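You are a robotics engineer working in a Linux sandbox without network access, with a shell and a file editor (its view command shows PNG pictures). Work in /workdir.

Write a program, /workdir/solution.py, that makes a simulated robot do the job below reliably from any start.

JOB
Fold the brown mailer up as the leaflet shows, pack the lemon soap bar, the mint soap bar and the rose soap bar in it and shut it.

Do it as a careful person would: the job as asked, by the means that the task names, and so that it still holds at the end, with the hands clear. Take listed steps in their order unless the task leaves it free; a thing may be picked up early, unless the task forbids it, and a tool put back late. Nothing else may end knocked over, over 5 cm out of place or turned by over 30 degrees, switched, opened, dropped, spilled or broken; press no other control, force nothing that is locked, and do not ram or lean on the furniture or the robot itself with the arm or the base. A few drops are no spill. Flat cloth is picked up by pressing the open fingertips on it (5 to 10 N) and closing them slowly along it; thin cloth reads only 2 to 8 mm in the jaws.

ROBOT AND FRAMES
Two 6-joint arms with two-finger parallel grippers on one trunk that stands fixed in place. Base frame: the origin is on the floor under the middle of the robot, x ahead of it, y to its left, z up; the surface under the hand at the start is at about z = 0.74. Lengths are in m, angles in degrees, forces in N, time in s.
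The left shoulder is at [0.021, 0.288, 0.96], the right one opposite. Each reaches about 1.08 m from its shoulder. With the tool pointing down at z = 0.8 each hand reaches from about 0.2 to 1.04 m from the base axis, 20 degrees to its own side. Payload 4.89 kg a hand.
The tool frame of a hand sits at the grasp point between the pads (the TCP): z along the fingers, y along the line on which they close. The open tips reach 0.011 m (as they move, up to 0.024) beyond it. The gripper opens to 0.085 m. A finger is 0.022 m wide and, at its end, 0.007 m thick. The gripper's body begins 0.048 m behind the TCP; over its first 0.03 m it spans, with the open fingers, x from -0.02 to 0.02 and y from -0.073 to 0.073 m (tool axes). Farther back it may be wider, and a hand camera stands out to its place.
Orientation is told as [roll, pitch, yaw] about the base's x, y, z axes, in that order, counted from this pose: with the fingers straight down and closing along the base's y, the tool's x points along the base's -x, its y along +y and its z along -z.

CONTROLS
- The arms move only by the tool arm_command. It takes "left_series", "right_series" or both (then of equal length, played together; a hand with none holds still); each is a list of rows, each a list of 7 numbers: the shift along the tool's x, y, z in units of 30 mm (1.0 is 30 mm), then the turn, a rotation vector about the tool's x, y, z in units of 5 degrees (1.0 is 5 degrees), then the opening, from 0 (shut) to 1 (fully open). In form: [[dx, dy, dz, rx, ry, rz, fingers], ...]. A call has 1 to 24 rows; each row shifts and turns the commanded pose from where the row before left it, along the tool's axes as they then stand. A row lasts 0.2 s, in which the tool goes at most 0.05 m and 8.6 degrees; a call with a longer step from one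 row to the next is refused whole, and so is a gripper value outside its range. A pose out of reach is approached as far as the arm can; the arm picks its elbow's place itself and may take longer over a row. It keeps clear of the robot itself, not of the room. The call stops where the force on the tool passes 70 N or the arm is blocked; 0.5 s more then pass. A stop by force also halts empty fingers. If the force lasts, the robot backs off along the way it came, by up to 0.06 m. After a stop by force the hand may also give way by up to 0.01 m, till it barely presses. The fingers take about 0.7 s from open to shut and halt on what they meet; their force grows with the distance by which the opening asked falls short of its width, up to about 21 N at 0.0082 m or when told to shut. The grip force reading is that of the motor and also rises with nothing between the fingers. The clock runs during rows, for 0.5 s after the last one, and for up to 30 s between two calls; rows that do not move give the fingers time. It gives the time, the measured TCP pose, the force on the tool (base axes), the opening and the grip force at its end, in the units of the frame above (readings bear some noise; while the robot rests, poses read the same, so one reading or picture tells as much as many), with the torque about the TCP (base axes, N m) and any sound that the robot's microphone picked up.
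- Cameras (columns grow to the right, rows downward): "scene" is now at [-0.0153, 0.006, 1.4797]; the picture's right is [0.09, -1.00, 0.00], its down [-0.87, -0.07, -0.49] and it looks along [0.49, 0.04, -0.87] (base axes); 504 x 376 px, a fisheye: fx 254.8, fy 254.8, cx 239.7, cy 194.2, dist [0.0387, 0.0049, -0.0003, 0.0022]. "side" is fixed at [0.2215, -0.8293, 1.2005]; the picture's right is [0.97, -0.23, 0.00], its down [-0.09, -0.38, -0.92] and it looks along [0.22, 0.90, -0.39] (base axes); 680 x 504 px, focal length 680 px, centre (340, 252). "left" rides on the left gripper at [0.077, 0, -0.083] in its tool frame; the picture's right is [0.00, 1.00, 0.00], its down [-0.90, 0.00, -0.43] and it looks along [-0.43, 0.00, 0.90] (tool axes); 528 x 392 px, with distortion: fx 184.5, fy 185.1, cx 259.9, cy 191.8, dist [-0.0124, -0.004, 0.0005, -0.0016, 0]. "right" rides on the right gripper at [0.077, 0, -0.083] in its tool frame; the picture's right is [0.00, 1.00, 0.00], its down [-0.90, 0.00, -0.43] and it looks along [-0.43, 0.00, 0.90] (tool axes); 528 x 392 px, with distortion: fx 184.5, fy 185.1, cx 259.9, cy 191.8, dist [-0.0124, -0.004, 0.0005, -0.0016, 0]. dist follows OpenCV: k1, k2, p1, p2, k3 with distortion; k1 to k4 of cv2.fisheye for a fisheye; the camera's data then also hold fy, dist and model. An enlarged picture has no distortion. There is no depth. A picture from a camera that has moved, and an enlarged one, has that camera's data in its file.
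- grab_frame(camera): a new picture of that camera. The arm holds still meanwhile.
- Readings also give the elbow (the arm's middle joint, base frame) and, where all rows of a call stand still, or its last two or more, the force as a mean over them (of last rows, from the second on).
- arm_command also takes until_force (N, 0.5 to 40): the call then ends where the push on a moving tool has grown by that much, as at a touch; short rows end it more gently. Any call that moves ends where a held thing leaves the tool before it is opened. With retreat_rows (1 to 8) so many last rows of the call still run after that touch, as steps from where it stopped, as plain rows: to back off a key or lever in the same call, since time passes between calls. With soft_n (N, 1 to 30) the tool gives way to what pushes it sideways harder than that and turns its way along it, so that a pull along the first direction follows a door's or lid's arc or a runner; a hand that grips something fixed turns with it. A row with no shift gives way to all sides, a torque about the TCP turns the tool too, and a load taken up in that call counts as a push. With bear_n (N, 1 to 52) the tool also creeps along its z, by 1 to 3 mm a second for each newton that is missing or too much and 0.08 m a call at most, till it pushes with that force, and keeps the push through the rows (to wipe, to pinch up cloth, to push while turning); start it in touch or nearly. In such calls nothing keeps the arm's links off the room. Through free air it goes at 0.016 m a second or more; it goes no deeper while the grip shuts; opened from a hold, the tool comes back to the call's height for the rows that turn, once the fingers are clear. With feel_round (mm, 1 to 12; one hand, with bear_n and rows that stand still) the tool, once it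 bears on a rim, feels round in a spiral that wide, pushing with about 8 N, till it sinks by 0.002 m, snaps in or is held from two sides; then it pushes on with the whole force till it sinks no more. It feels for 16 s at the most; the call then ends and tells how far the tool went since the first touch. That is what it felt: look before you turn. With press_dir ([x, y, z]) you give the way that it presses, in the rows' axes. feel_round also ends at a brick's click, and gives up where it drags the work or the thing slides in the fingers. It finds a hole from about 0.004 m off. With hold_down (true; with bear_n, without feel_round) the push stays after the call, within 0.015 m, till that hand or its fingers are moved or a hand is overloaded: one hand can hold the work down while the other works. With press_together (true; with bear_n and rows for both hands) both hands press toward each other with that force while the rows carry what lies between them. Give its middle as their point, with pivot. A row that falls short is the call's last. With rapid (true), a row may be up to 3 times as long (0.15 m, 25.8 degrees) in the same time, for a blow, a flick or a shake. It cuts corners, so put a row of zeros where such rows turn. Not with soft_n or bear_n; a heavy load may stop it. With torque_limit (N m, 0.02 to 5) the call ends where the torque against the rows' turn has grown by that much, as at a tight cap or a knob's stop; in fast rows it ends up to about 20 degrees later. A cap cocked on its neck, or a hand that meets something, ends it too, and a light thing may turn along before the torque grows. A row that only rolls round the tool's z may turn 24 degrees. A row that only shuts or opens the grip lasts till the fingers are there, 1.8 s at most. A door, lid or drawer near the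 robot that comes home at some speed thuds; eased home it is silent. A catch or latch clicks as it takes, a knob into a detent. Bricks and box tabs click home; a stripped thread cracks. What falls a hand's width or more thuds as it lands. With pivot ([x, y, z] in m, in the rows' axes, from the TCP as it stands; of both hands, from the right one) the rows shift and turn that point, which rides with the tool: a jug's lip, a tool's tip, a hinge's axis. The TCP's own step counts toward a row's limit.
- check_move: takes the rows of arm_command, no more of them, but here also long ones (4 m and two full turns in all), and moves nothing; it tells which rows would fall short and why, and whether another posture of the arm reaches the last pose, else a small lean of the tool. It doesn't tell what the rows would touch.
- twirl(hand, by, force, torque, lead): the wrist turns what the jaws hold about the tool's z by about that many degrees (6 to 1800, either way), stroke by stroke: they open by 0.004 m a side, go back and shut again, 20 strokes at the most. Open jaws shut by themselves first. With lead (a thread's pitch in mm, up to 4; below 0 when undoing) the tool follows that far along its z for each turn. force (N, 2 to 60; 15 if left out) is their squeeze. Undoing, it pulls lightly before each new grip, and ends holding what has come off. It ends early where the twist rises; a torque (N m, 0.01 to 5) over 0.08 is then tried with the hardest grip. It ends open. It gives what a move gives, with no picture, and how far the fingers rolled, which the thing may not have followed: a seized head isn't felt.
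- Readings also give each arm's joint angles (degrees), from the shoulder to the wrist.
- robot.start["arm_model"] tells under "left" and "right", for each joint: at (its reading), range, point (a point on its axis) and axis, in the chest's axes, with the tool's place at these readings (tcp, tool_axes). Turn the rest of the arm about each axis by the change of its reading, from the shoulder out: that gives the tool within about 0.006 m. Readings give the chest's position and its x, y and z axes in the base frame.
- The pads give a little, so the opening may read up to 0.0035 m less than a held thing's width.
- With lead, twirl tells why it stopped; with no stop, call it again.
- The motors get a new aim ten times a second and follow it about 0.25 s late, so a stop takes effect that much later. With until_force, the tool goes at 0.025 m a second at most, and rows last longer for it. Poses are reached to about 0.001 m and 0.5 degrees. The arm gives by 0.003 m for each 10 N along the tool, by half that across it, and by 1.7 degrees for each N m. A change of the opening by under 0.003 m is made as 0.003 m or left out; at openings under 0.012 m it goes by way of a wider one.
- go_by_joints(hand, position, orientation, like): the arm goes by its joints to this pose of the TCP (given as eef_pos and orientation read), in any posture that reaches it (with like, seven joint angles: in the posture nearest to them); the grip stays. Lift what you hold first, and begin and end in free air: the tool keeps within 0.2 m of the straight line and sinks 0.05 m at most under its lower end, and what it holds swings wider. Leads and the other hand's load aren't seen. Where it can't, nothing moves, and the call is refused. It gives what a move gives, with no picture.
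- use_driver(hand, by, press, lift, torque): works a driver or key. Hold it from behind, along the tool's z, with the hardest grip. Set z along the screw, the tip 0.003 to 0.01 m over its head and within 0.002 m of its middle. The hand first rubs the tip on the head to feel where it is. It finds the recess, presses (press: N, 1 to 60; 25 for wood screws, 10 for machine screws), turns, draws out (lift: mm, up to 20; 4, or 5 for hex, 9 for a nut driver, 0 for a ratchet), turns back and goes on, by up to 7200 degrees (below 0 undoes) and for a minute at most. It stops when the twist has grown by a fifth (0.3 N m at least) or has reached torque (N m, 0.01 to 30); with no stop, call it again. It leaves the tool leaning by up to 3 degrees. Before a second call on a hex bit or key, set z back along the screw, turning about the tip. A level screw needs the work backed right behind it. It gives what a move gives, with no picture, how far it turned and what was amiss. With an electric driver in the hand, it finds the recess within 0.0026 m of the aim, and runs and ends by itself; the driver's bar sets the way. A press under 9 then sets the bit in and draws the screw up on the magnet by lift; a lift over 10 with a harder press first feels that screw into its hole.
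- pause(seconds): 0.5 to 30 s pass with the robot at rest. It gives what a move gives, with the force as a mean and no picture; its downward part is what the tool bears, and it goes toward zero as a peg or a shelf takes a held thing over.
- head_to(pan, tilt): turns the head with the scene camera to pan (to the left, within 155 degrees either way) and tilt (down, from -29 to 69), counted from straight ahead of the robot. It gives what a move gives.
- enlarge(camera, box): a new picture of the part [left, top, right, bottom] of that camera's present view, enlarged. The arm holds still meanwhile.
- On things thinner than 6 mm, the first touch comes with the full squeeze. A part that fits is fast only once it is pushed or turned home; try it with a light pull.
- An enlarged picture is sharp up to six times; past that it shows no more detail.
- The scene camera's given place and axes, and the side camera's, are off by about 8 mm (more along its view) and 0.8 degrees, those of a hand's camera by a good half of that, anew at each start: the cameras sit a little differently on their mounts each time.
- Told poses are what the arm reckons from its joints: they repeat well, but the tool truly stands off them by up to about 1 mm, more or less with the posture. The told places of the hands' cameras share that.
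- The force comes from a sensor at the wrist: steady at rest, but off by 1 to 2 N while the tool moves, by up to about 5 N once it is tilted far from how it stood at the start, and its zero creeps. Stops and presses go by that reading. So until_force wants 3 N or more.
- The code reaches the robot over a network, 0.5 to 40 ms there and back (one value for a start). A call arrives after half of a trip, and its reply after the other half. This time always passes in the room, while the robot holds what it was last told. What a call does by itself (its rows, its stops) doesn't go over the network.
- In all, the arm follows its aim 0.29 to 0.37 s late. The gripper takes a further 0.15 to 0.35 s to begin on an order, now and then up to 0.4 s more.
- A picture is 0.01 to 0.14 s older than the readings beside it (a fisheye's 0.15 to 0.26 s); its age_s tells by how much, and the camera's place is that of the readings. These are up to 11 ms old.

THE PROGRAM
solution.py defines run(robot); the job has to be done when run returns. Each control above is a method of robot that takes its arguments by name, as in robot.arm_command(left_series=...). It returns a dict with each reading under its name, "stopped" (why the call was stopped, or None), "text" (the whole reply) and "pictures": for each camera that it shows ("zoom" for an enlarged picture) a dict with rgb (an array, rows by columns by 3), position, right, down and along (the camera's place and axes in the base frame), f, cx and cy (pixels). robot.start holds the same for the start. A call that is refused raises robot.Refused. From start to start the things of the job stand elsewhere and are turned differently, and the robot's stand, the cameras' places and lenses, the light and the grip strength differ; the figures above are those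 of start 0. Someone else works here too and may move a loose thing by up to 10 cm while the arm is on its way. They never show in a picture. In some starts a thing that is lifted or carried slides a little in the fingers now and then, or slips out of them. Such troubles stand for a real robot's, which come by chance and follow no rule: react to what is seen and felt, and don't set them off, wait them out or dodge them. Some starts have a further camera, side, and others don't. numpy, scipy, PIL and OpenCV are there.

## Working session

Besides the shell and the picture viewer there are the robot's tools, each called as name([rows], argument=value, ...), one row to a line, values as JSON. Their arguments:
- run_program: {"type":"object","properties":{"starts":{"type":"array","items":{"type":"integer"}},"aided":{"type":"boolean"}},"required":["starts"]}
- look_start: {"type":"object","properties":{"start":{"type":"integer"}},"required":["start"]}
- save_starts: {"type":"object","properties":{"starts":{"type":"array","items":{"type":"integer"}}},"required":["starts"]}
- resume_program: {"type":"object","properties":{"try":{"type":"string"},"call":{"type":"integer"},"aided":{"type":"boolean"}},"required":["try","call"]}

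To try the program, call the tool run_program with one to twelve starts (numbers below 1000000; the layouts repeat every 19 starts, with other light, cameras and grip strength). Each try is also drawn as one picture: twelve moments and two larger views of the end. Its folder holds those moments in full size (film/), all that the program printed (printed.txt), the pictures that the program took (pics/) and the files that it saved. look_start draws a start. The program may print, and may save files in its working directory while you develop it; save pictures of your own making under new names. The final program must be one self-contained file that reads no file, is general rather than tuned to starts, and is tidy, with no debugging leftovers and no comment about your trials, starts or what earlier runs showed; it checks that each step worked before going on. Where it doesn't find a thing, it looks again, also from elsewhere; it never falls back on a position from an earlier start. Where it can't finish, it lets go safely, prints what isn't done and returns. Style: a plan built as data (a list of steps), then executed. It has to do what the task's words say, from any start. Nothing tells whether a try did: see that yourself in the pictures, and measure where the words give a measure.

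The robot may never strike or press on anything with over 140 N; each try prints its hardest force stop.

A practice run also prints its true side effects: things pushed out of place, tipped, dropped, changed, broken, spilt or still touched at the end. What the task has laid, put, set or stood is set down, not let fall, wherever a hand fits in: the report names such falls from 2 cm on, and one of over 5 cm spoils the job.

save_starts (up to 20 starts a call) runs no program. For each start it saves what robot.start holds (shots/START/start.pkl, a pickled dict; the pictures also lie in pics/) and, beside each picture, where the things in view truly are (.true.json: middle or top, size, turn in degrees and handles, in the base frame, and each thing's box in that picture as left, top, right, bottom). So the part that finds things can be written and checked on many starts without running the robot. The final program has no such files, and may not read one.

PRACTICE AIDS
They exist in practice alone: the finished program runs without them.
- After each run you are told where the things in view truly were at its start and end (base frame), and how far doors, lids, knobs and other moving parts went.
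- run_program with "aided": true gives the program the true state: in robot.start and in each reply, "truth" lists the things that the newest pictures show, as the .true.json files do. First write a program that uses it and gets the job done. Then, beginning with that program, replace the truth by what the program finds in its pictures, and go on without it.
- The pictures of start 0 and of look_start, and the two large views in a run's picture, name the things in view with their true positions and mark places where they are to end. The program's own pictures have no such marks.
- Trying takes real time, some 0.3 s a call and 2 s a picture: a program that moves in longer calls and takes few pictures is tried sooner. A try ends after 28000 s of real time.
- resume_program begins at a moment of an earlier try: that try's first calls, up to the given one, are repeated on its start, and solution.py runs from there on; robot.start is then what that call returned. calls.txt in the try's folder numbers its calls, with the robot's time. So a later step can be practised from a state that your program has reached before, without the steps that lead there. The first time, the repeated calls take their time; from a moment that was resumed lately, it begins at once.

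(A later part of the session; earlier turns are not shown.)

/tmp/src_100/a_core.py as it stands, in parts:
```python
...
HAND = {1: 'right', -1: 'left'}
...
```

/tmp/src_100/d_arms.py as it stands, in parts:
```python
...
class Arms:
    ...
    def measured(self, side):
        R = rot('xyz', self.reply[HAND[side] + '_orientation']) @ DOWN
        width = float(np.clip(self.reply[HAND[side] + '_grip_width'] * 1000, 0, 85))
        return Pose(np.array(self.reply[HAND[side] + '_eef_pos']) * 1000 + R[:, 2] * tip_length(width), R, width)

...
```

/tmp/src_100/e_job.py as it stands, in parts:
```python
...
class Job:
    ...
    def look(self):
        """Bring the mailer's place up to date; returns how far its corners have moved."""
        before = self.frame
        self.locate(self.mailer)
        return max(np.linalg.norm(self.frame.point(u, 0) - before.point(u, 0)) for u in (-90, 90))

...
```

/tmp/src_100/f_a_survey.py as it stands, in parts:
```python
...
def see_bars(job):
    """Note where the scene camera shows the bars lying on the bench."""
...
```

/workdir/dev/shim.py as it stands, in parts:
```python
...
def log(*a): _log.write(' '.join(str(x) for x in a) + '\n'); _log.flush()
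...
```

```bash
cd /workdir; cat dev/shim.py; cat src/f_a_survey.py; cat dev/kin.py | head -60
```

```text
# ================================================================ DEBUG SHIM
import pickle, time, traceback, builtins
np.set_printoptions(precision=1, suppress=True, linewidth=200)
_log = open('log.txt', 'w')
def log(*a): _log.write(' '.join(str(x) for x in a) + '\n'); _log.flush()
def print(*a): builtins.print(*a); log('!!', *a)
PIV = {'left outer wall': (-93, 0), 'right outer wall': (93, 0), 'back wall': (0, 51.7), 'front wall': (0, -51.7)}
CEN = {'left lid wing': (-105.5, 164.2), 'right lid wing': (105.5, 164.2), 'left back ear': (-112.7, 81.5), 'right back ear': (112.7, 81.5), 'left front ear': (-112.7, -81.5), 'right front ear': (112.7, -81.5),
       'left inner wall': (-193.8, 0), 'right inner wall': (193.8, 0), 'left wall top': (-159.7, 0), 'right wall top': (159.7, 0), 'left outer wall': (-124.7, 0), 'right outer wall': (124.7, 0), 'tuck flap': (0, 242.3), 'lid': (0, 164.4), 'back wall': (0, 83.2), 'front wall': (0, -82.5)}
def true_frame(rep):
    A, B = [], []; yaw0 = None
    for t in rep.get('truth') or []:
        n = t['name'][13:]
        if t['name'] == 'brown mailer': A.append((0, 0)); B.append(t['centre'][:2]); yaw0 = t['yaw']
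        if t['name'].startswith('brown mailer '):
            if n in PIV: A.append(PIV[n]); B.append(t['pivot'][:2])
            if n in CEN and t['centre'][2] < .7425: A.append(CEN[n]); B.append(t['centre'][:2])
    if yaw0 is None: return None
    A = np.array(A, float); B = np.array(B) * 1000; a, b_ = A - A.mean(0), B - B.mean(0)
    yaw = np.degrees(np.arctan2((a[:, 0] * b_[:, 1] - a[:, 1] * b_[:, 0]).sum(), (a * b_).sum())) if len(A) > 2 else yaw0
    o = B.mean(0) - rot('z', yaw)[:2, :2] @ A.mean(0)
    return Frame(o[0], o[1], 740, yaw)
_seen, G = {}, {'job': None, 'n': 0, 'rep': {}, 'step': ''}
def off(M, T): d = M.local(T.origin); return np.array([d[0], d[1], (T.yaw - M.yaw + 180) % 360 - 180])
def angles(rep):
    out = []; job = G['job']; T = true_frame(rep)
    if T and job.mailer:
        v = off(job.frame, T)
        if 'M' not in _seen or np.abs((v - _seen['M']) * [1, 1, 2]).max() > .9: out.append('M%.1f,%.1f/%.1f' % tuple(v)); _seen['M'] = v
    for t in rep.get('truth') or []:
        if 'now' in t and 'mailer' in t['name']:
            k = ''.join(w[0] for w in t['name'].split()[2:]).upper()
            if abs(t['now'] - _seen.get(k, 0)) > 1.9: out.append(k + '=%.0f' % t['now']); _seen[k] = t['now']
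        if t['name'].endswith('soap bar') and 'goal' not in t['name'] and job.mailer:
            v = np.r_[np.array(t['centre']) * 1000, t['yaw']]; k = t['name'][:4]
            if k not in _seen or np.abs(v - _seen[k]).max() > 2.5:
                _seen[k] = v; out.append('%s(%.0f,%.0f,%.0f/%.0f%s)' % (k, *job.frame.local(v[:3]), (v[3] - job.frame.yaw + 90) % 180 - 90, '/t%s' % t['tilt'] if t.get('tilt') else ''))
        if 'mailer' not in t['name'] and 'soap bar' not in t['name'] and 'centre' in t:
            v = np.array(t['centre']) * 1000; K = _seen.setdefault('_' + t['name'], [])
            d = [np.abs(v - w).max() for w in K]
            if not d or min(d) > 1.6:
                if d and min(d) < 30: out.append('MOVED %s %s' % (t['name'], v))
                K.append(v)
    return ' '.join(sorted(out))
class Spy:
    def __init__(s, robot): s._r = robot; s.start = robot.start; s.Refused = robot.Refused
    def __getattr__(s, name):
        def call(**k):
            r = getattr(s._r, name)(**k); G['n'] += 1; G['rep'] = r
            if name in ('enlarge', 'grab_frame'):
                p = dict(r['pictures']['zoom' if name == 'enlarge' else k['camera']]); job = G['job']
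                p.update(camera=k['camera'], tag=G['step'], truth=r.get('truth'), cams={n: dict(vars(c)) for n, c in job.cameras.items()},
                         mailer=job.mailer and (*job.frame.origin, job.frame.yaw, job.mailer.angles))
                pickle.dump(p, open('v%03d.pkl' % G['n'], 'wb'))
            if r.get('stopped'): log('   (%d %s)' % (G['n'], r['stopped'][:75]))
            for l in r['text'].split('\n'):
                if 'heard' in l or 'out of reach' in l: log('   (%d %s)' % (G['n'], l[:120]))
            return r
        return call
def wrap(cls, name, after):
    f = getattr(cls, name) if cls else globals()[name]
    def g(*a, **k):
        t = time.process_time(); r = f(*a, **k); G['dt'] = time.process_time() - t; after(r, *a, **k); return r
    setattr(cls, name, g) if cls else globals().__setitem__(name, g)
def _moved(r, arms, ways, **k):
    job = G['job']; s = ' %d' % G['n']
    if not job.mailer: return
    for side in ways:
        p = arms.measured(side)
        s += ' %s %.1f,%.1f,%.1f F %.0f,%.0f,%.0f' % (HAND[side][0], *job.frame.local(p.tip), *job.force(side)) + (' w%.1f' % p.width if p.width > 1 else '')
    a = angles(arms.reply)
    if a or r or any(np.abs(job.force(side)).max() > 3.5 or job.frame.local(arms.aim[side].tip)[2] < 100 for side in ways): log(s, '|', a)
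wrap(Arms, 'move', _moved)
def _fit(r, pictures, mailer, loose=(), **k):
    T = true_frame(G['rep'])
    log('  fit %d share %.2f at %s' % (G['n'], r[1], place_of(r[0].frame)), 'err %s' % off(r[0].frame, T) if T else '', ' '.join('%s%.0f' % (''.join(w[0] for w in n.split()), r[0].angles[n]) for n in loose), '%.1fs' % G['dt'])
wrap(None, 'fit', _fit)
wrap(None, 'gauge', lambda r, p, m, name: log('  gauge', name, r, angles(G['rep'])))
def _bar(r, picture, name, centre, distance, cell):
    T = [t for t in G['rep'].get('truth') or [] if t['name'] == name + ' soap bar']
    if r[0] > .1 or distance < 130: log('  bar %d %s %.2f at %s' % (G['n'], name, r[0], np.r_[G['job'].frame.local(r[1].origin)[:2], (r[1].yaw - G['job'].frame.yaw + 90) % 180 - 90]), 'err %s' % np.r_[r[1].origin[:2] - np.array(T[0]['centre'][:2]) * 1000, (r[1].yaw - T[0]['yaw'] + 90) % 180 - 90] if T else '')
wrap(None, 'search_bar', _bar)
wrap(None, 'next_place', lambda r, job, slack: log('  next', r, 'cost now %.0f' % awkwardness(job, place_of(job.frame)), 'z %.1f edge %.0f back %.0f' % (job.frame.origin[2], job.clutter.front_edge, job.clutter.back_edge)))
wrap(None, 'best_carry', lambda r, job, bar, routes, grasps, begun=None: log('  carry', r.side, tuple(r.grasp), 'yaw %.0f' % r.start.yaw, [[*map(int, job.frame.local(f.origin)[:2]), int(w), int(f.yaw)] for f, w in r.stops], 'tight %.0f' % tightness(job, r), '%.1fs' % G['dt']))
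wrap(Job, 'feel_level', lambda r, *a: log('  level %.1f' % r))
def state(job):
    F = lambda f: (*map(float, f.origin), float(f.yaw))
    return dict(mailer=(F(job.frame), job.mailer.angles), cams={n: dict(vars(c)) for n, c in job.cameras.items()}, bars={n: F(b) for n, b in job.bars.items()},
                edge=job.clutter.front_edge, redge=job.clutter.right_edge, bedge=job.clutter.back_edge, room=np.int8(np.clip(job.clutter.room, -120, 120)), aim={s: tuple(p) for s, p in job.arms.aim.items()},
                extra={k: v for k, v in vars(job).items() if k not in ('robot', 'arms', 'cameras', 'wide', 'mailer', 'clutter', 'bars')})
def restore(job, S):
    job.mailer = Mailer(Frame(*S['mailer'][0]), S['mailer'][1]); job.bars = {n: Frame(*b) for n, b in S['bars'].items()}
    for n, c in S['cams'].items(): vars(job.cameras[n]).update(c)
    job.clutter = Clutter.__new__(Clutter); job.clutter.room = np.float32(S['room']); job.clutter.front_edge = S.get('edge', 200); job.clutter.right_edge = S.get('redge', -600); job.clutter.back_edge = S.get('bedge', job.clutter.front_edge + 688); job.arms.aim = {s: Pose(*p) for s, p in S['aim'].items()}
    vars(job).update(S.get('extra', {})); job.wide = job.grab('scene')
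def run(robot):
    job = G['job'] = Job(Spy(robot)); plan = build_plan(); first = 0
    if RESUME:
        import zlib, base64
        S = pickle.loads(zlib.decompress(base64.b64decode(RESUME))); first, G['n'] = S['index'], S['n']; restore(job, S)
    try:
        if 'before' in globals(): before(job)
        for index, step in list(enumerate(plan))[first:LAST]:
            G['step'] = step.name; log('== %d %s (call %d, %.0f s)' % (index, step.name, G['n'], job.arms.reply['clock']))
            if job.clutter: pickle.dump({**state(job), 'index': index, 'n': G['n']}, open('s%02d.pkl' % index, 'wb'))
            if not carry_out(job, step): print('Not done: ' + step.name); break
        if 'after' in globals(): after(job)
    except Exception: log(traceback.format_exc()); raise
    log('ALL', ' '.join('%s=%.0f' % (k, v) for k, v in sorted(_seen.items()) if k.isupper() and k != 'M' and abs(v) > .9)); log('END', job.arms.reply['clock'])


# ---------------------------------------------------------------- finding the things

CALIBRATION_VIEWS = [(90, -50, 150, 0, -60), (-60, -20, 150, 0, 0), (40, 40, 150, 0, 60)]
PLATFORM_EDGE = 172
BLANK_MIDDLE = np.array([0., 50.])


class Clutter:
    """How far each spot of the bench is from anything that stands on it, other than the blank and the bars."""

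    CENTRE, HALF, CELL = np.array([450., 0.]), 600, 4

    def __init__(self, picture, blank, bars):
        view, grid = picture.top_view(np.append(self.CENTRE, blank.frame.origin[2]), self.HALF, self.CELL)
        view, pixels, x, y = cv2.GaussianBlur(view, (0, 0), 1), picture.project(grid), grid[..., 0], grid[..., 1]
        red, green, blue = np.moveaxis(view / picture.camera.bench, -1, 0)
        card = picture.camera.card / picture.camera.bench
        bench = (red < (card[0] / card[1]) ** .25 * green) & (blue < 1.25 * green)
        top = bench & (pick(picture.classes[1], pixels) > .5) & (x > PLATFORM_EDGE + 15)
        self.front_edge = x[top.sum(1) > 70].min()
        ends = (top[abs(x[:, 0] - self.front_edge - 250) < 230].mean(0) < .15) & (y[0] < blank.frame.origin[1] - 150)
        self.right_edge = y[0, ends].max(initial=y.min() + 60)

        beyond = self.right_edge - y
        grey = np.median(view[(abs(beyond - 35) < 15) & (abs(x - self.front_edge - 250) < 180)], axis=0)
        next_bench = (abs(beyond) < 16) | (beyond > 0) & (abs(view / grey - 1).max(-1) < .25) & (abs(unit(view) - unit(grey)).max(-1) < .04)
        things = [*blank.slabs, *map(bar_corners, bars.values())]
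        covered = cv2.dilate(silhouette(picture.shape, [picture.project(thing) for thing in things]), np.ones((7, 7)))
        free = bench | next_bench | (pick(np.float32(covered), pixels) > .5) | (x < self.front_edge + 20 + 55 * (beyond > 0))
        free = cv2.medianBlur(np.uint8(free & (x > PLATFORM_EDGE)), 3)
        # Gaps that are too narrow for a hand count as taken.
        free = cv2.morphologyEx(free, cv2.MORPH_OPEN, cv2.getStructuringElement(cv2.MORPH_ELLIPSE, (13, 13)))
        self.back_edge = x[free.sum(1) > 40].max()
        inside, outside = (cv2.distanceTransform(mask, cv2.DIST_L2, 5) for mask in (free, 1 - free))
        self.room = (inside - outside) * self.CELL

    def distance(self, points):
        cells = np.clip(np.rint((points[..., :2] - self.CENTRE + self.HALF) / self.CELL), 0, len(self.room) - 1).astype(int)
        return self.room[cells[..., 0], cells[..., 1]]

    def footing(self, points):
        """The same, for what has to stay on this side of the seam between the benches."""
        return np.minimum(self.distance(points), points[..., 1] - self.right_edge)


def see_bars(job):
    """Note where the scene camera shows the bars lying on the bench."""
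    centres = [np.array([520, job.frame.origin[1] + y, job.frame.origin[2] + BAR_HEIGHT]) for y in (-210, 210)]
    pictures = [job.zoom(centre, 290) for centre in centres]
    for name in BAR_HUES:
        strength, bar = max((search_bar(picture, name, centre, 270, 2.) for picture, centre in zip(pictures, centres)),
                            key=lambda found: found[0])
        if strength > BAR_SEEN:
            job.bars[name] = bar


def survey(job):
    """Find the blank, feel the bench's height, calibrate the cameras on the blank, and map what else is there."""
    job.park()
    height = job.frame.origin[2] if job.mailer else 740.
    for pan in (0, 20, -20):
        job.robot.head_to(pan=pan, tilt=60)
        job.wide = job.grab('scene')
        job.mailer = search_mailer(job.wide, Mailer(Frame(*(420 * cos_sin(pan)), height, -90)), 300, 180)
        if job.mailer:
            break
    else:
        raise Trouble('the blank is not in sight')

    above = Frame(*job.frame.point(*BLANK_MIDDLE), -90)
    job.arms.move({1: [above.pose(0, 0, 150), above.pose(0, 0, 35)]})
    if not job.arms.move({1: [above.pose(0, 0, -30)]}, step=2, guard=5):
        raise Trouble('no surface is felt under the hand')
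    above.origin[2] = job.arms.measured(1).tip[2] - CARD
    job.mailer = job.mailer.moved(Frame(*job.frame.origin[:2], above.origin[2], job.frame.yaw))
    job.arms.move({1: [above.pose(0, 0, 150)]})

    pictures = []
    for side in HAND:
        for key in CALIBRATION_VIEWS:
            job.arms.move({side: [above.pose(*key, side=side)]})
            pictures.append(job.grab(HAND[side]))
        job.park()
    job.wide = job.grab('scene')
    pictures.append(job.zoom(above.origin, 260))
    for picture in pictures[1::3] + pictures[-1:]:
        picture.learn_colours(job.mailer)
    job.mailer, _ = fit(pictures[-1:], job.mailer)
    job.mailer, share = fit(pictures, job.mailer, cameras=list(job.cameras.values()), reaches=(24, 20, 16, 10, 6, 4, 4))
    if share < .75:
        raise Trouble('the pictures do not agree on where the blank lies')
    see_bars(job)
    job.clutter = Clutter(job.wide, job.mailer, job.bars)
"""kinematic check of the folding steps at given places"""
import pickle, glob, sys
for f in sorted(glob.glob('/workdir/src/*.py')): exec(open(f).read())
from scipy.spatial.transform import Rotation as Rot
AM = pickle.load(open('/workdir/shots/0/start.pkl', 'rb'))['arm_model']; IDX = [0, 1, 3, 4, 5, 6]
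LIM = {h: np.array([AM[h]['range'][i] for i in IDX]) for h in AM}
def fk(hand, q):
    m = AM[hand]; R = np.eye(3); t = np.zeros(3); P, A = [], []
    for i, a in zip(IDX, q):
        p, ax = np.array(m['point'][i]) * 1000 + [0, 0, 960], np.array(m['axis'][i])
        P.append(R @ p + t); A.append(R @ ax)
        Ri = cv2.Rodrigues(ax * np.radians(a - m['at'][i]))[0]
        t = R @ (p - Ri @ p) + t; R = R @ Ri
    return R @ (np.array(m['tcp']) * 1000 + [0, 0, 960]) + t, R @ np.array(m['tool_axes']).T, np.array(P), np.array(A)
def ik(hand, pose, q):
    q = np.array(q, float); goal = tcp_of(pose)
    for _ in range(40):
        p, R, P, A = fk(hand, q)
        e = np.r_[(goal - p) / 300, cv2.Rodrigues(pose.R @ R.T)[0][:, 0]]
        if np.abs(e).max() < 1e-3: break
        J = np.vstack([np.cross(A, p - P).T / 300, A.T])
        q += np.degrees(np.clip(J.T @ np.linalg.solve(J @ J.T + 1e-4 * np.eye(6), e), -.25, .25))
    return q, np.abs(e).max()
class A:
    clicks = 0
    def __init__(s): s.aim = dict(PARKED); s.q = {k: ik(HAND[k], PARKED[k], [AM[HAND[k]]['at'][i] for i in IDX])[0] for k in HAND}; s.out = []
    def move(s, ways, **k):
        for side, way in ways.items():
            for b in way:
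                a = s.aim[side]
                for c in between(a, b, 1 + int(turn_between(a, b) / 30 + np.linalg.norm(a.tip - b.tip) / 150)):
                    s.q[side], e = ik(HAND[side], c, s.q[side]); s.out.append((side, s.q[side], e, c))
                s.aim[side] = b
        return False
    wait = lambda s, t: None
    force = lambda s, side: np.array([0, 0, 20.])
    measured = lambda s, side: s.aim[side]._replace(width=3)
class J(Job):
    def __init__(s, place): s.arms = A(); s.mailer = Mailer(Frame(*place[:2], 740, place[2]))
    look = lambda s: 0
    def feel_level(s, side, key): s.go(side, [key]); return 0
PLACES = {0: (350, -50, -85), 1: (348, 5, -92), 3: (450, -110, -90), 4: (397, 74, -83), 8: (479, 46, -100), 9: (486, 8, -115), 10: (443, 157, -80), 11: (420, -40, -105), 12: (383, -44, -75), 15: (340, 50, -95), 17: (537, 42, -98), 18: (350, 72, -100)}
if __name__ == '__main__':
    print(LIM)
    for k, place in PLACES.items():
        j = J(place); s = ''
        for i, step in enumerate(build_plan()):
            if i < 2 or step.action is pack_bar: continue
            j.arms.out = []; step.action(j, *step.arguments); j.park()
            for v in step.views: j.go(v[0], [v[1]]); j.park()
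            for side in HAND:
                o = [x for x in j.arms.out if x[0] == side]; Q = np.array([x[1] for x in o]); L = LIM[HAND[side]]
                m = np.minimum(Q - L[:, 0], L[:, 1] - Q).min(0); e = max(x[2] for x in o)
                if m.min() < 8 or e > .01: s += ' | %d%s J%d %.0f(%.0f..%.0f)%s' % (i, HAND[side][0], m.argmin() + 1, m.min(), Q[:, m.argmin()].min(), Q[:, m.argmin()].max(), ' FAIL' * int(e > .01))
                if e > .01: j.arms = A()
                if e > .01: break
        print(k, place, s)
```

```bash
cd /workdir; cat src/a_core.py; cat src/f_u_room.py
```

```text
"""Fold a card mailer from its flat blank, pack three soap bars in it and shut it.

Lengths are in mm, angles in degrees and forces in N. `side` is +1 for the right and -1 for the left.
"""
import re
from collections import namedtuple
from contextlib import suppress
from functools import cached_property, partial
from itertools import product

import cv2
import numpy as np
from scipy.spatial.transform import Rotation

HAND = {1: 'right', -1: 'left'}
DOWN = np.diag([-1., 1., -1.])
ATTEMPTS = 4

Pose = namedtuple('Pose', 'tip R width')


class Trouble(Exception):
    """A step did not go as it should."""


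def rot(axes, degrees):
    return Rotation.from_euler(axes, degrees, degrees=True).as_matrix()


def cos_sin(degrees):
    return np.array([np.cos(np.radians(degrees)), np.sin(np.radians(degrees))])


def grid_of(*axes):
    return np.stack(np.meshgrid(*axes), -1).reshape(-1, len(axes))


def tip_length(width):
    """How far the fingertips reach beyond the TCP at this opening."""
    return np.sqrt(57.15 ** 2 - (width / 2 - 5.4) ** 2) - 32.9


def tcp_of(pose):
    return pose.tip - pose.R[:, 2] * tip_length(pose.width)


def backed(pose, distance):
    return pose._replace(tip=pose.tip - distance * pose.R[:, 2])


def at_height(pose, z):
    return pose._replace(tip=np.append(pose.tip[:2], z))


class Frame:
    """Axes on the bench. For the mailer: u to its right, v toward its lid, w up."""

    def __init__(self, x, y, z, yaw):
        self.origin = np.array([x, y, z], float)
        self.yaw = yaw
        self.R = rot('z', yaw)

    def point(self, u, v, w=0.):
        return self.origin + self.R @ np.array([u, v, w], float)

    def local(self, point):
        return (np.asarray(point) - self.origin) @ self.R

    def pose(self, u, v, w, width=0., spin=0., lean_u=0., lean_v=0., side=1):
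        """The pose for a key: fingertips at (u, v, w), closing along u at spin 0, wrist leaning toward +u and +v.

        Keys are written for the right hand; side -1 mirrors them.
        """
        R = self.R @ rot('y', side * lean_u) @ rot('x', -lean_v) @ rot('z', 90 + side * spin) @ DOWN
        return Pose(self.point(side * u, v, w), R, width)

    def path(self, keys, side=1):
        return [self.pose(*key, side=side) for key in keys]


# ---------------------------------------------------------------- making room to work
# A place of the blank is (x, y, yaw).

def both_sides(spots):
    return np.vstack([spots, np.array(spots) * [-1, 1]])


# In the mailer's frame: where the right wrist comes nearest to its arm's base; the room that the hands need beside
# the blank, low down (fingers) and higher up (knuckles and camera); and where a fingertip can press to drag it.
WRIST_SPOTS = np.array([(335, 48), (353, 100), (280, -12), (202, -55), (170, -89), (90, -135), (-20, -179)])
FINGER_SPOTS = both_sides([(245, -12), (255, -12), (165, 80), (175, 40), (10, 290), (135, -110)])
BODY_SPOTS = both_sides([(280, -12), (305, -12), (280, 38), (10, 305)])
FRONT_SPOTS = both_sides([(35, -125)])
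DRAG_SPOTS = both_sides([(195, 0), (125, 0), (114, -80), (45, -83), (108, 166), (40, 242)])
BLANK_SPOTS = np.vstack([spots for _, rim, _ in RIMS.values() for spots in (rim[::3, :2], rim[:, :2].mean(0))])

# Dragging fingertips creep over the card: they start this share of the way behind their spots and end as far ahead.
CREEP = .14
DRAG_PRESS, ARM_STIFFNESS = 6.5, 3.3
ON_FLAT_SIDE = Hold([(190, -20, 170, 0, 0, 4, 0), (134, -8, 80, 0, 0, 4, 0), (128, -8, 30, 0, 0, 4, 0)], (125, -8, CARD, 0, 0, 4, 0), 1.7)
ON_WALL = Hold([(180, -40, 170, 0, 45, 8, 0), (112, -22, 110, 0, 90, 15, 0), (102, -22, 88, 0, 90, 15, 0)],
               (97, -22, 65.5, 0, 90, 15, 0), 13)


def place_of(frame):
    return np.array([*frame.origin[:2], (frame.yaw + 270) % 360 - 270])


def spots_at(places, spots):
    """Where spots (u, v) of the mailer come to lie for each of many places."""
    c, s = cos_sin(places[..., 2, None])
    u, v = np.transpose(spots)
    return places[..., None, :2] + np.stack([c * u - s * v, s * u + c * v], -1)


def slide(start, ends, shares):
    """Places on the way from a start to each of the ends; the blank's middle goes straight."""
    places = start + (ends[..., None, :] - start) * shares[:, None]
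    first, last = (spots_at(place, [BLANK_MIDDLE])[..., 0, :] for place in (start, ends))
    middles = first + (last - first)[..., None, :] * shares[:, None]
    places[..., :2] += middles - spots_at(places, [BLANK_MIDDLE])[..., 0, :]
    return places


def bar_distance(bar, points):
    return (abs((points - bar.origin[:2]) @ bar.R[:2, :2]) - BAR_BLOCK[1, :2]).max(-1)


def crowding(job, places, needs):
    """How much the clutter and the bars are in the way of (spots, margin). A bar counts less, as it can be moved."""
    needs = [(spots_at(places, spots), margin) for spots, margin in needs]
    cost = sum(3 * shortfall(job.clutter.footing(points), margin) for points, margin in needs)
    for bar in job.bars.values():
        cost = cost + np.minimum(700, sum(3 * shortfall(bar_distance(bar, points), margin) for points, margin in needs))
    return cost


def awkwardness(job, places):
    """How badly the blank would lie for the work at each place: crowded, at the bench's edge or near an arm's base."""
    cost = crowding(job, places, [(BLANK_SPOTS, 8), (FINGER_SPOTS, 15)])
    cost += shortfall(job.clutter.distance(spots_at(places, BODY_SPOTS)), 15)
    cost += 10 * shortfall(spots_at(places, FRONT_SPOTS)[..., 0], job.clutter.front_edge + 12)
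    for side in HAND:
        reaches = np.linalg.norm(spots_at(places, WRIST_SPOTS * [side, 1]) - ARM_BASES[side], axis=-1)
        cost += shortfall(reaches, LEAST_REACH + 10) + 25 * shortfall(reaches, LEAST_REACH - 3)
    return cost


def next_place(job, slack):
    """Where to drag the blank next, or None if it lies well enough."""
    now = place_of(job.frame)
    places = grid_of(np.arange(320., 601, 10), np.arange(-150., 151, 10), np.arange(-110., -69, 5))
    costs = awkwardness(job, places) + .02 * (((places - now) * [1, 1, 3 * (abs(now[2] + 90) < 45)]) ** 2).sum(1)
    if awkwardness(job, now) < costs.min() + slack:
        return None
    goal = places[np.argmin(costs)]
    stages = np.ceil(abs(goal[2] - now[2]) / 36)
    if stages <= 1:
        return goal
    ends = slide(now, goal, np.array([1 / stages])) + grid_of(np.arange(-80., 81, 8), np.arange(-80., 81, 8), [0])
    costs = crowding(job, slide(now, ends, np.linspace(.25, 1, 4)), [(BLANK_SPOTS, 8)]).mean(1)
    return ends[np.argmin(costs + .02 * ((ends - ends.mean(0)) ** 2).sum(1))]


def set_aside(job, name, needed):
    """Move a bar to the nearest spot that is clear of the needed points and leaves room to take it again."""
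    spots = job.bars[name].origin[:2] + grid_of(np.arange(-240., 241, 12), np.arange(-240., 241, 12))
    gaps = [np.linalg.norm(spots[:, None] - needed, axis=-1).min(1), job.clutter.footing(spots), spots[:, 0] - job.clutter.front_edge]
    gaps += [bar_distance(bar, spots) for other, bar in job.bars.items() if other != name]
    spot = spots[np.argmin(shortfall(np.transpose(gaps), 60) + .01 * ((spots - spots.mean(0)) ** 2).sum(1))]

    def routes(side, grasp, start):
        return [[(start, 36), (Frame(*spot, start.origin[2], start.yaw), 36)]]

    set_down(job, name, take_bar(job, name, routes))
    job.park()


def holds_on_blank(now, end):
    """Where to put a fingertip of each hand on the flat blank: far apart, and far from the arms' bases."""
    def merit(spots):
        way = spots_at(slide(now, end, np.linspace(0, 1, 5)), spots)
        reach = np.linalg.norm(way - list(ARM_BASES.values()), axis=-1).min()
        span = way[:, 1] - way[:, 0]
        return min(reach, 440) + 3 * min(np.linalg.norm(span[0]), 270) + 2 * min(span[:, 1].min(), 110)

    spots = max(([right, left] for right in DRAG_SPOTS for left in DRAG_SPOTS), key=merit)
    keys = {side: (side * u, v, CARD, 0, -side * (90 + (now[2] + end[2]) / 2), 4, 0) for side, (u, v) in zip(HAND, spots)}
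    return {side: ON_FLAT_SIDE._replace(approach=[raised(key, 150), raised(key, 35)], spot=key) for side, key in keys.items()}


def drag(job, end, holds, longest):
    """Slide and turn the mailer toward a place with both hands pressing lightly on it, by `longest` at the most."""
    def move(frames, keys, **options):
        return job.arms.move({side: [pose for frame in frames for pose in frame.path(keys(hold), side)]
                              for side, hold in holds.items()}, **options)

    now, spots = place_of(job.frame), [(side * hold.spot[0], hold.spot[1]) for side, hold in holds.items()]
    share = longest / max(longest, *np.linalg.norm(spots_at(end, spots) - spots_at(now, spots), axis=1))
    *frames, last = (Frame(x, y, job.frame.origin[2], yaw)
                     for x, y, yaw in slide(now, end, share * np.append(np.linspace(-CREEP, 1 + CREEP, 8), 1)))
    move(frames[:1], lambda hold: hold.approach)
    if move(frames[:1], lambda hold: [raised(hold.spot, 9)], guard=7):
        raise Trouble('something lies on the mailer')
    move(frames[:1], lambda hold: [raised(hold.spot, height) for height in (4, 0, -hold.depth, -hold.depth)])
    holds = {side: hold._replace(depth=hold.depth + max(0, DRAG_PRESS - job.force(side)[2]) / ARM_STIFFNESS) for side, hold in holds.items()}
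    move(frames, lambda hold: [raised(hold.spot, -hold.depth)], step=5, guard=40)
    job.arms.move({side: [backed(job.arms.aim[side], 8)] + last.path(hold.approach[::-1], side) for side, hold in holds.items()})
    job.mailer = job.mailer.moved(last)
    job.park()


def make_room(job):
    """Drag the blank, if need be, to where both hands can work all round it, and move bars out of the way."""
    for turn in range(1, 16):
        now, end = place_of(job.frame), next_place(job, min(250 * turn, 750))
        places = slide(now, now if end is None else end, np.linspace(0, 1, 8))
        swept, fingers = spots_at(places[1:], BLANK_SPOTS).reshape(-1, 2), spots_at(places[-1], FINGER_SPOTS)
        in_the_way = [name for name, bar in job.bars.items()
                      if bar_distance(bar, swept).min() < -3 or end is None and bar_distance(bar, fingers).min() < 11]
        if in_the_way:
            set_aside(job, in_the_way[0], np.vstack([swept, fingers]))
        elif end is None:
            job.workplace = now
            return
        else:
            drag(job, end, holds_on_blank(now, end), 105)
        job.look()
        see_bars(job)
    raise Trouble('the blank does not come to lie where there is room')


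def bring_back(job):
    """Slide the partly folded mailer back to its place if it has strayed to where the hands lack room."""
    walls = [side for side in HAND if job.mailer.angles[part(side, 'outer wall')] > 80]
    holds = {side: ON_WALL._replace(depth=5) if side in walls else ON_FLAT_SIDE for side in HAND}
    for _ in range(ATTEMPTS):
        if awkwardness(job, place_of(job.frame)) < awkwardness(job, job.workplace) + 1500:
            return
        drag(job, job.workplace, holds, 35 if walls else 90)
        job.look()
```

```bash
cd /workdir; dev/build; cat dev/l; cat dev/m 2>/dev/null | head
```

```text
#!/bin/bash
cd /workdir; for d in $(ls -d runs/* | tail -${1:-1}); do echo $d; cat $d/log.txt | cut -c1-${2:-300}; tail -1 $d/calls.txt | cut -c1-40; done; date
#!/bin/bash
cd /workdir; rm -f pics/m.png; d=$(ls -d runs/* | tail -1); f=$(ls $d/pics/*zoom.png 2>/dev/null); [ -z "$f" ] && f=$(ls $d/film/*.png | tail -2); python3 dev/mont.py pics/m.png ${1:-2} ${2:-600} $f
```

run_program(starts=[318], aided=true)

```text
start 318: the program ran to its end; ended at 835 s after 381 calls; force stops 0; side effects: none; picture: runs/101_start318/film.png
truly, at the start (base frame, m): brown mailer middle [0.379, 0.02, 0.741], turned -67.0 degrees; lemon soap bar middle [0.604, 0.319, 0.748], turned 86.0 degrees; brown mailer inside top [0.383, 0.022, 0.743], turned -67.0 degrees; mint soap bar middle [0.606, -0.097, 0.748], turned -102.0 degrees; rose soap bar middle [0.681, -0.2, 0.748], turned 7.0 degrees; filter housing middle [0.615, -0.353, 0.789], turned -90.0 degrees; filter housing middle [0.525, -0.353, 0.789], turned -90.0 degrees; filter housing middle [0.435, -0.353, 0.789], turned -90.0 degrees; silt cartridge middle [0.61, -0.435, 0.783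], turned -90.0 degrees; mineral cartridge middle [0.53, -0.435, 0.783], turned -90.0 degrees; brown mailer right inner wall middle [0.455, -0.158, 0.741], turned to -0.0 degrees (shut 90.0, open 0.0); brown mailer right wall top middle [0.442, -0.127, 0.741], turned to -0.0 degrees (shut 90.0, open 0.0); carbon cartridge middle [0.45, -0.435, 0.783], turned -90.0 degrees; brown mailer right back ear middle [0.498, -0.051, 0.741], turned to 0.0 degrees (shut 90.0, open 0.0); brown mailer right outer wall middle [0.428, -0.095, 0.741], turned to -0.0 degrees (shut 90.0, open 0.0); brown mailer tuck flap middle [0.602, 0.115, 0.741], turned to -0.0 degrees (shut 90.0, open 0.0)
truly, at the end (base frame, m): brown mailer middle [0.404, 0.055, 0.741], turned -86.0 degrees; lemon soap bar middle [0.404, 0.107, 0.751], turned 95.0 degrees; brown mailer inside top [0.408, 0.056, 0.743], turned -86.0 degrees; mint soap bar middle [0.412, 0.003, 0.751], turned -82.0 degrees; rose soap bar middle [0.41, 0.055, 0.751], turned -86.0 degrees; filter housing middle [0.435, -0.353, 0.789], turned -90.0 degrees; filter housing middle [0.525, -0.353, 0.789], turned -90.0 degrees; carbon cartridge middle [0.45, -0.435, 0.783], turned -90.0 degrees; red ringed valve middle [0.5, 0.38, 0.774], turned -90.0 degrees; spout ring middle [0.417, 0.405, 0.746], turned -90.0 degrees; brown mailer left wall top middle [0.397, 0.145, 0.804], turned to 91.5 degrees (shut 90.0, open 0.0); mineral cartridge middle [0.53, -0.435, 0.783], turned -90.0 degrees; blue ringed valve middle [0.5, 0.438, 0.774], turned -90.0 degrees; brown mailer left outer wall middle [0.397, 0.149, 0.773], turned to 89.6 degrees (shut 90.0, open 0.0); filter housing middle [0.615, -0.353, 0.789], turned -90.0 degrees; brown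 mailer left back ear middle [0.426, 0.147, 0.771], turned to 89.5 degrees (shut 90.0, open 0.0)
truly, parts that move: brown mailer right inner wall turns from 90 (shut) to 0 (open) degrees: -0 at the start, -0 to 139.9 on the way, 87.1 at the end; brown mailer right wall top turns from 90 (shut) to 0 (open) degrees: -0 at the start, -0.5 to 94.6 on the way, 92.2 at the end; brown mailer right back ear turns from 90 (shut) to 0 (open) degrees: 0 at the start, -24.1 to 158.9 on the way, 90 at the end; brown mailer right outer wall turns from 90 (shut) to 0 (open) degrees: -0 at the start, -0.1 to 90.5 on the way, 89.6 at the end; brown mailer tuck flap turns from 90 (shut) to 0 (open) degrees: -0 at the start, -52.4 to 117.1 on the way, 89.1 at the end; brown mailer left lid wing turns from 90 (shut) to 0 (open) degrees: 0 at the start, 0 to 150.8 on the way, 89 at the end; brown mailer back wall turns from 90 (shut) to 0 (open) degrees: -0 at the start, -0 to 146.5 on the way, 91.1 at the end; brown mailer lid turns from 90 (shut) to 0 (open) degrees: -0 at the start, -11.7 to 90.5 on the way, 90.5 at the end
Trouble while trying to pack the lemon soap bar: stopped in row 7 (left hand): the held thing left the tool
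Trouble while trying to pack the lemon soap bar: the lemon bar is not between the fingers
```

```bash
cd /workdir; awk '/^== 12/,/^== 13/' runs/101_start318/log.txt | cut -c1-220
```

```text
== 12 pack the lemon soap bar (call 227, 485 s)
  carry -1 (68.0, 0) yaw -6 [[-251, 222, 36, -6], [-220, 222, 36, -86], [-220, -24, 36, -86], [-195, -24, 36, -86], [-195, -24, 25, -86]] tight 122 1.5s
 228 l -251.7,222.0,80.0 F 1,0,0 w85.0 | 
  bar 230 lemon 0.20 at [-251.7  221.4   -6.7] err [-1.   0.7  1. ]
  carry -1 (68.0, 0) yaw -3 [[-251, 221, 36, -3], [-220, 221, 36, -86], [-220, -24, 36, -86], [-195, -24, 36, -86], [-195, -24, 25, -86]] tight 124 0.1s
 231 l -251.8,220.3,53.0 F 0,-0,-0 w85.0 | 
 232 l -252.5,220.9,8.1 F 1,-0,-0 w85.0 | 
 233 l -252.4,221.1,10.2 F 1,0,-2 w68.4 | lemo(-251,221,12/-8)
   (234 stopped in row 7 (left hand): the held thing left the tool; the commanded p)
!! Trouble while trying to pack the lemon soap bar: stopped in row 7 (left hand): the held thing left the tool
 235 r 374.2,-2.9,280.0 F 1,-1,-0 | lemo(-246,220,8/-20)
  fit 240 share 0.90 at [398.2  54.3 -86.3] err [-0.8  0.1  0.3] l5 tf-4 rlw-1 llw1 0.1s
  bar 242 lemon 0.22 at [-246.3  220.2  -21.7] err [ 0.   0.3 -2. ]
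  bar 242 mint 0.31 at [165.1 197.5 -15.7] err [ 0.  -0.7  0. ]
  bar 242 rose 0.27 at [271.7 264.8 -87.7] err [-1.   0.3 -1. ]
  carry -1 (68.0, 0) yaw -18 [[-246, 220, 36, -18], [-219, 220, 36, -86], [-219, -24, 36, -86], [-194, -24, 36, -86], [-194, -24, 25, -86]] tight 21 1.4s
 243 l -246.1,219.6,80.7 F 0,-0,0 w85.0 | 
  bar 245 lemon 0.22 at [-247.3  220.2  -18.7] err [0.  1.3 1. ]
  carry -1 (68.0, 0) yaw -15 [[-247, 220, 36, -15], [-219, 220, 36, -86], [-219, -24, 36, -86], [-194, -24, 36, -86], [-194, -24, 25, -86]] tight 40 0.1s
 246 l -247.3,219.7,53.2 F 1,1,0 w85.0 | lemo(-194,214,8/-19)
 247 l -247.2,219.8,8.1 F 1,0,-0 w85.0 | lemo(-165,211,8/-21)
 248 l -246.9,220.1,8.1 F -0,-0,-1 w60.3 | 
!! Trouble while trying to pack the lemon soap bar: the lemon bar is not between the fingers
 249 l -246.8,220.0,78.4 F 0,-0,-1 w80.3 | 
  fit 254 share 0.89 at [398.3  54.4 -86.3] err [-0.8  0.   0.3] l5 tf-4 rlw-1 llw1 0.1s
  bar 256 lemon 0.21 at [-164.7  210.8  -21.7] err [ 0.  -0.6 -1. ]
  bar 256 mint 0.30 at [165.1 197.5 -15.7] err [ 0.  -0.6  0. ]
  bar 256 rose 0.26 at [271.7 264.7 -87.7] err [-1.   0.4 -1. ]
  carry -1 (42.0, -10) yaw -108 [[-164, 210, 36, -108], [-220, 210, 36, -86], [-219, -24, 36, -86], [-164, -15, 86, -86]] tight 0 0.1s
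 257 l -169.3,199.4,80.0 F -0,-0,0 w59.7 | 
  bar 259 lemon 0.21 at [-164.6  211.8  -21.7] err [ 1.  -0.6 -1. ]
  carry -1 (42.0, -10) yaw -108 [[-164, 211, 36, -108], [-219, 211, 36, -86], [-219, -24, 36, -86], [-164, -15, 86, -86]] tight 0 0.1s
 260 l -167.5,205.3,53.8 F 0,-0,0 w59.7 | 
 261 l -165.3,212.8,9.3 F 0,-1,0 w59.7 | 
 262 l -165.1,212.6,9.6 F 0,-0,-1 w42.3 | 
 263 l -165.0,-15.0,88.5 F -0,-0,-1 w42.3 | lemo(-165,-17,89/0)
  fit 264 share 0.89 at [398.3  54.3 -86.3] err [-0.5  0.1  0.2] l5 tf-5 rlw-1 llw0 0.1s
 265 l -26.7,4.5,87.8 F 0,0,-1 w42.0 | lemo(-27,3,88/0)
 266 l -25.8,5.1,11.6 F 0,0,2 w42.0 | lemo(-26,3,12/0)
 267 l -26.1,4.5,37.7 F 0,-0,-0 w47.3 | 
 268 l -10.3,5.1,39.0 F 0,-0,-0 w25.2 | 
 269 l 9.9,5.0,41.6 F 0,-0,-1 | 
 270 r 101.7,-22.4,87.3 F 2,-1,1 | 
 271 r 97.1,-22.4,74.0 F 1,-2,0 | 
 272 r 96.0,-22.3,63.5 F 4,-8,31 | FW=91
 273 l -16.1,4.2,41.4 F 0,0,-1 | lemo(-52,4,11/0)
  bar 278 lemon 0.17 at [-51.8   4.3   2.3] err [0.3 0.3 2. ]
== 13 pack the mint soap bar (call 280, 589 s)
```

```bash
cd /workdir; cat > dev/x7.py <<'E'

def before(job):
    job.arms.aim = {s: job.arms.measured(s) for s in HAND}
    job.look(); see_bars(job)
    _play = Arms.play
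    def play(self, tracks, guard):
        _play(self, tracks, guard)
        if 'out of reach' in self.reply['text']: log(self.reply['text'][:1500])
    Arms.play = play
    global ATT
    _bp = build_plan
E
sed -i 's/if not carry_out(job, step): print/if not carry_out(job, step._replace(attempts=globals().get("MAXATT", step.attempts))): print/' dev/shim.py
echo "MAXATT = 2" >> dev/x7.py
dev/build resume=runs/101_start318/s12.pkl extra=dev/x7.py last=13
```

```text
resume at call 227
```

resume_program(try="100_start318", call=265, aided=true)

```text
start 318: the program ran to its end; ended at 598 s after 19 calls; force stops 0; side effects: none; picture: runs/102_start318/film.png
truly, at the start (base frame, m): brown mailer middle [0.379, 0.02, 0.741], turned -67.0 degrees; lemon soap bar middle [0.604, 0.319, 0.748], turned 86.0 degrees; brown mailer inside top [0.383, 0.022, 0.743], turned -67.0 degrees; mint soap bar middle [0.606, -0.097, 0.748], turned -102.0 degrees; rose soap bar middle [0.681, -0.2, 0.748], turned 7.0 degrees; filter housing middle [0.615, -0.353, 0.789], turned -90.0 degrees; filter housing middle [0.525, -0.353, 0.789], turned -90.0 degrees; filter housing middle [0.435, -0.353, 0.789], turned -90.0 degrees; silt cartridge middle [0.61, -0.435, 0.783], turned -90.0 degrees; mineral cartridge middle [0.53, -0.435, 0.783], turned -90.0 degrees; brown mailer right inner wall middle [0.455, -0.158, 0.741], turned to -0.0 degrees (shut 90.0, open 0.0); brown mailer right wall top middle [0.442, -0.127, 0.741], turned to -0.0 degrees (shut 90.0, open 0.0); carbon cartridge middle [0.45, -0.435, 0.783], turned -90.0 degrees; brown mailer right back ear middle [0.498, -0.051, 0.741], turned to 0.0 degrees (shut 90.0, open 0.0); brown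 mailer right outer wall middle [0.428, -0.095, 0.741], turned to -0.0 degrees (shut 90.0, open 0.0); brown mailer tuck flap middle [0.602, 0.115, 0.741], turned to -0.0 degrees (shut 90.0, open 0.0)
truly, at the end (base frame, m): brown mailer middle [0.396, 0.05, 0.741], turned -82.0 degrees; lemon soap bar middle [0.292, 0.169, 0.748], turned 70.0 degrees; brown mailer inside top [0.4, 0.051, 0.743], turned -82.0 degrees; mint soap bar middle [0.606, -0.097, 0.748], turned -102.0 degrees; rose soap bar middle [0.681, -0.2, 0.748], turned 7.0 degrees; filter housing middle [0.435, -0.353, 0.789], turned -90.0 degrees; brown mailer left lid wing middle [0.432, 0.162, 0.854], turned to 0.3 degrees (shut 90.0, open 0.0); filter housing middle [0.525, -0.353, 0.789], turned -90.0 degrees; carbon cartridge middle [0.45, -0.435, 0.783], turned -90.0 degrees; red ringed valve middle [0.5, 0.38, 0.774], turned -90.0 degrees; spout ring middle [0.417, 0.405, 0.746], turned -90.0 degrees; mineral cartridge middle [0.53, -0.435, 0.783], turned -90.0 degrees; brown mailer left wall top middle [0.383, 0.14, 0.804], turned to 93.1 degrees (shut 90.0, open 0.0); blue ringed valve middle [0.5, 0.438, 0.774], turned -90.0 degrees; filter housing middle [0.615, -0.353, 0.789], turned -90.0 degrees; brown mailer tuck flap middle [0.448, 0.058, 0.932], turned to -0.8 degrees (shut 90.0, open 0.0)
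truly, parts that move: brown mailer right inner wall turns from 90 (shut) to 0 (open) degrees: -0 at the start, -0 to 139.8 on the way, 86.2 at the end; brown mailer right wall top turns from 90 (shut) to 0 (open) degrees: -0 at the start, -0.5 to 94.6 on the way, 93.1 at the end; brown mailer right back ear turns from 90 (shut) to 0 (open) degrees: 0 at the start, -25.4 to 159 on the way, 89.4 at the end; brown mailer right outer wall turns from 90 (shut) to 0 (open) degrees: -0 at the start, -0 to 90.5 on the way, 89.6 at the end; brown mailer tuck flap turns from 90 (shut) to 0 (open) degrees: -0 at the start, -49.5 to 89.5 on the way, -0.8 at the end; brown mailer left lid wing turns from 90 (shut) to 0 (open) degrees: 0 at the start, 0 to 0.3 on the way, 0.3 at the end; brown mailer back wall turns from 90 (shut) to 0 (open) degrees: -0 at the start, -0 to 146.9 on the way, 89.4 at the end; brown mailer lid turns from 90 (shut) to 0 (open) degrees: -0 at the start, -0 to 6.2 on the way, 0.4 at the end
Trouble while trying to pack the lemon soap bar: a pose is out of reach
Trouble while trying to pack the lemon soap bar: a pose is out of reach
Not done: pack the lemon soap bar
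```

```bash
cd /workdir; cut -c1-700 runs/102_start318/log.txt | head -70
```

```text
  fit 230 share 0.91 at [396.1  50.1 -81.9] err [ 0.1 -0.1 -0.1] l2 tf-2 rlw-1 llw0 0.1s
  bar 232 lemon 0.31 at [-131.5  -86.4  -29.1] err [ 0.  -0.9 -1. ]
  bar 232 mint 0.30 at [176.2 186.9 -20.1] err [ 0.  -0.9  0. ]
  bar 232 rose 0.27 at [287.6 245.7  87.9] err [-1.   0.1 -1. ]
== 12 pack the lemon soap bar (call 232, 565 s)
  carry -1 (42.0, -10) yaw 69 [[-131, -86, 36, 69], [-180, -86, 36, 69], [-180, -86, 36, -1], [-165, -14, 86, -81]] tight 722 0.3s
   (233 left hand out of reach, approached as far as the arm can: row 22 (row 22: joint 6 at its end (1 is at the shoulder); sho)
clock: 573.2
left_eef_pos: [0.312, 0.1689, 1.0183]
left_orientation: [0.9, -9.8, 152.4]
left_force: [0.3, -0.2, -0.2]
left_torque: [0.04, 0.06, -0.01]
left_grip_width: 0.0597
left_grasp_force: 0.0
left_joint angles: [22.7, -14.6, 0.0, 119.0, 94.5, 89.9, 175.1]
left_elbow: [-0.042, 0.455, 1.3709]
left hand out of reach, approached as far as the arm can: row 22 (row 22: joint 6 at its end (1 is at the shoulder); short by 0.008 m and 7.0 degrees)
right_eef_pos: [0.4197, -0.3201, 0.9741]
right_orientation: [0.0, 0.0, 0.1]
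right_force: [-0.9, -1.7, -0.7]
right_torque: [0.24, -0.12, 0.0]
right_grip_width: 0.0
right_grasp_force: 19.1
right_joint angles: [-5.6, -15.3, 0.0, 128.4, 113.1, 90.0, -5.7]
right_elbow: [-0.0509, -0.402, 1.37]
left joints allow a turn about the tool's z of: [350.0, 0.0]
chest position: [-0.0, -0.0001, 0.96]
chest axes: [[1.0, 0.0, 0.0], [0.0, 1.0, 0.0], [0.0, 0.0, 1.0]]
head pan, tilt: [0.0, 60.1]
!! Trouble while trying to pack the lemon soap bar: a pose is out of reach
 234 r 370.0,-29.6,279.8 F 1,-1,-0 | FW=91 LBE=90 LFE=90 LIW=86 LOW=90 LWT=93 M-0.5,-0.0/0.4 lemo(-132,-86,8/-28) mint(175,187,8/-20) rose(288,247,8/89)
 235 r 370.0,-29.3,260.1 F 2,-1,-0 | M-0.4,-0.6/-0.1
  fit 237 share 0.90 at [395.7  49.9 -81.8] err [-0.   0.3 -0.2] l2 tf-2 rlw-0 llw0 0.1s
  bar 239 lemon 0.31 at [-131.5  -85.9  -29.2] err [ 0.  -1.1 -1. ]
  bar 239 mint 0.30 at [176.3 187.2 -20.2] err [ 0.  -1.1  0. ]
  bar 239 rose 0.27 at [287.8 246.   87.8] err [-1.  -0.1 -1. ]
  carry -1 (42.0, -10) yaw 69 [[-131, -85, 36, 69], [-180, -85, 36, 69], [-180, -85, 36, -1], [-165, -15, 86, -81]] tight 784 0.3s
   (240 left hand out of reach, approached as far as the arm can: row 22 (row 22: joint 6 at its end (1 is at the shoulder); sho)
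clock: 589.9
left_eef_pos: [0.3115, 0.1687, 1.0185]
left_orientation: [0.4, -9.6, 152.3]
left_force: [0.4, -0.3, -0.6]
left_torque: [0.05, 0.08, 0.0]
left_grip_width: 0.0592
left_grasp_force: 0.0
left_joint angles: [23.1, -14.7, 0.0, 119.1, 94.7, 90.4, 175.5]
left_elbow: [-0.0421, 0.4559, 1.371]
left hand out of reach, approached as far as the arm can: row 22 (row 22: joint 6 at its end (1 is at the shoulder); short by 0.008 m and 7.0 degrees)
right_eef_pos: [0.4201, -0.3202, 0.9739]
right_orientation: [0.0, 0.0, 0.1]
right_force: [-0.2, -2.0, 0.1]
right_torque: [0.29, -0.03, 0.0]
right_grip_width: 0.0
right_grasp_force: 19.6
right_joint angles: [-5.5, -15.2, 0.0, 128.4, 113.2, 90.0, -5.7]
right_elbow: [-0.0509, -0.4021, 1.37]
left joints allow a turn about the tool's z of: [350.0, 0.0]
chest position: [-0.0, -0.0001, 0.96]
chest axes: [[1.0, 0.0, 0.0], [0.0, 1.0, 0.0], [0.0, 0.0, 1.0]]
head pan, tilt: [0.0, 60.1]
!! Trouble while trying to pack the lemon soap bar: a pose is out of reach
 241 r 369.8,-28.7,279.7 F 2,-1,-0 | M-0.6,0.4/0.4
 242 r 369.9,-28.2,259.8 F 2,-1,-0 | M-0.6,-0.1/-0.2
  fit 244 share 0.89 at [395.7  49.9 -81.8] err [-0.1  0.3 -0.2] l2 tf-2 rlw-0 llw0 0.1s
  bar 246 lemon 0.31 at [-131.6  -85.8  -29.2] err [ 0.  -1.1 -1. ]
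  bar 246 mint 0.30 at [176.4 187.1 -20.2] err [ 0.  -1.1  0. ]
  bar 246 rose 0.27 at [288.  245.8  87.8] err [-1.  -0.1 -1. ]
!! Not done: pack the lemon soap bar
ALL FW=91 LBE=90 LFE=90 LIW=86 LOW=90 LWT=93
END 598.3
```

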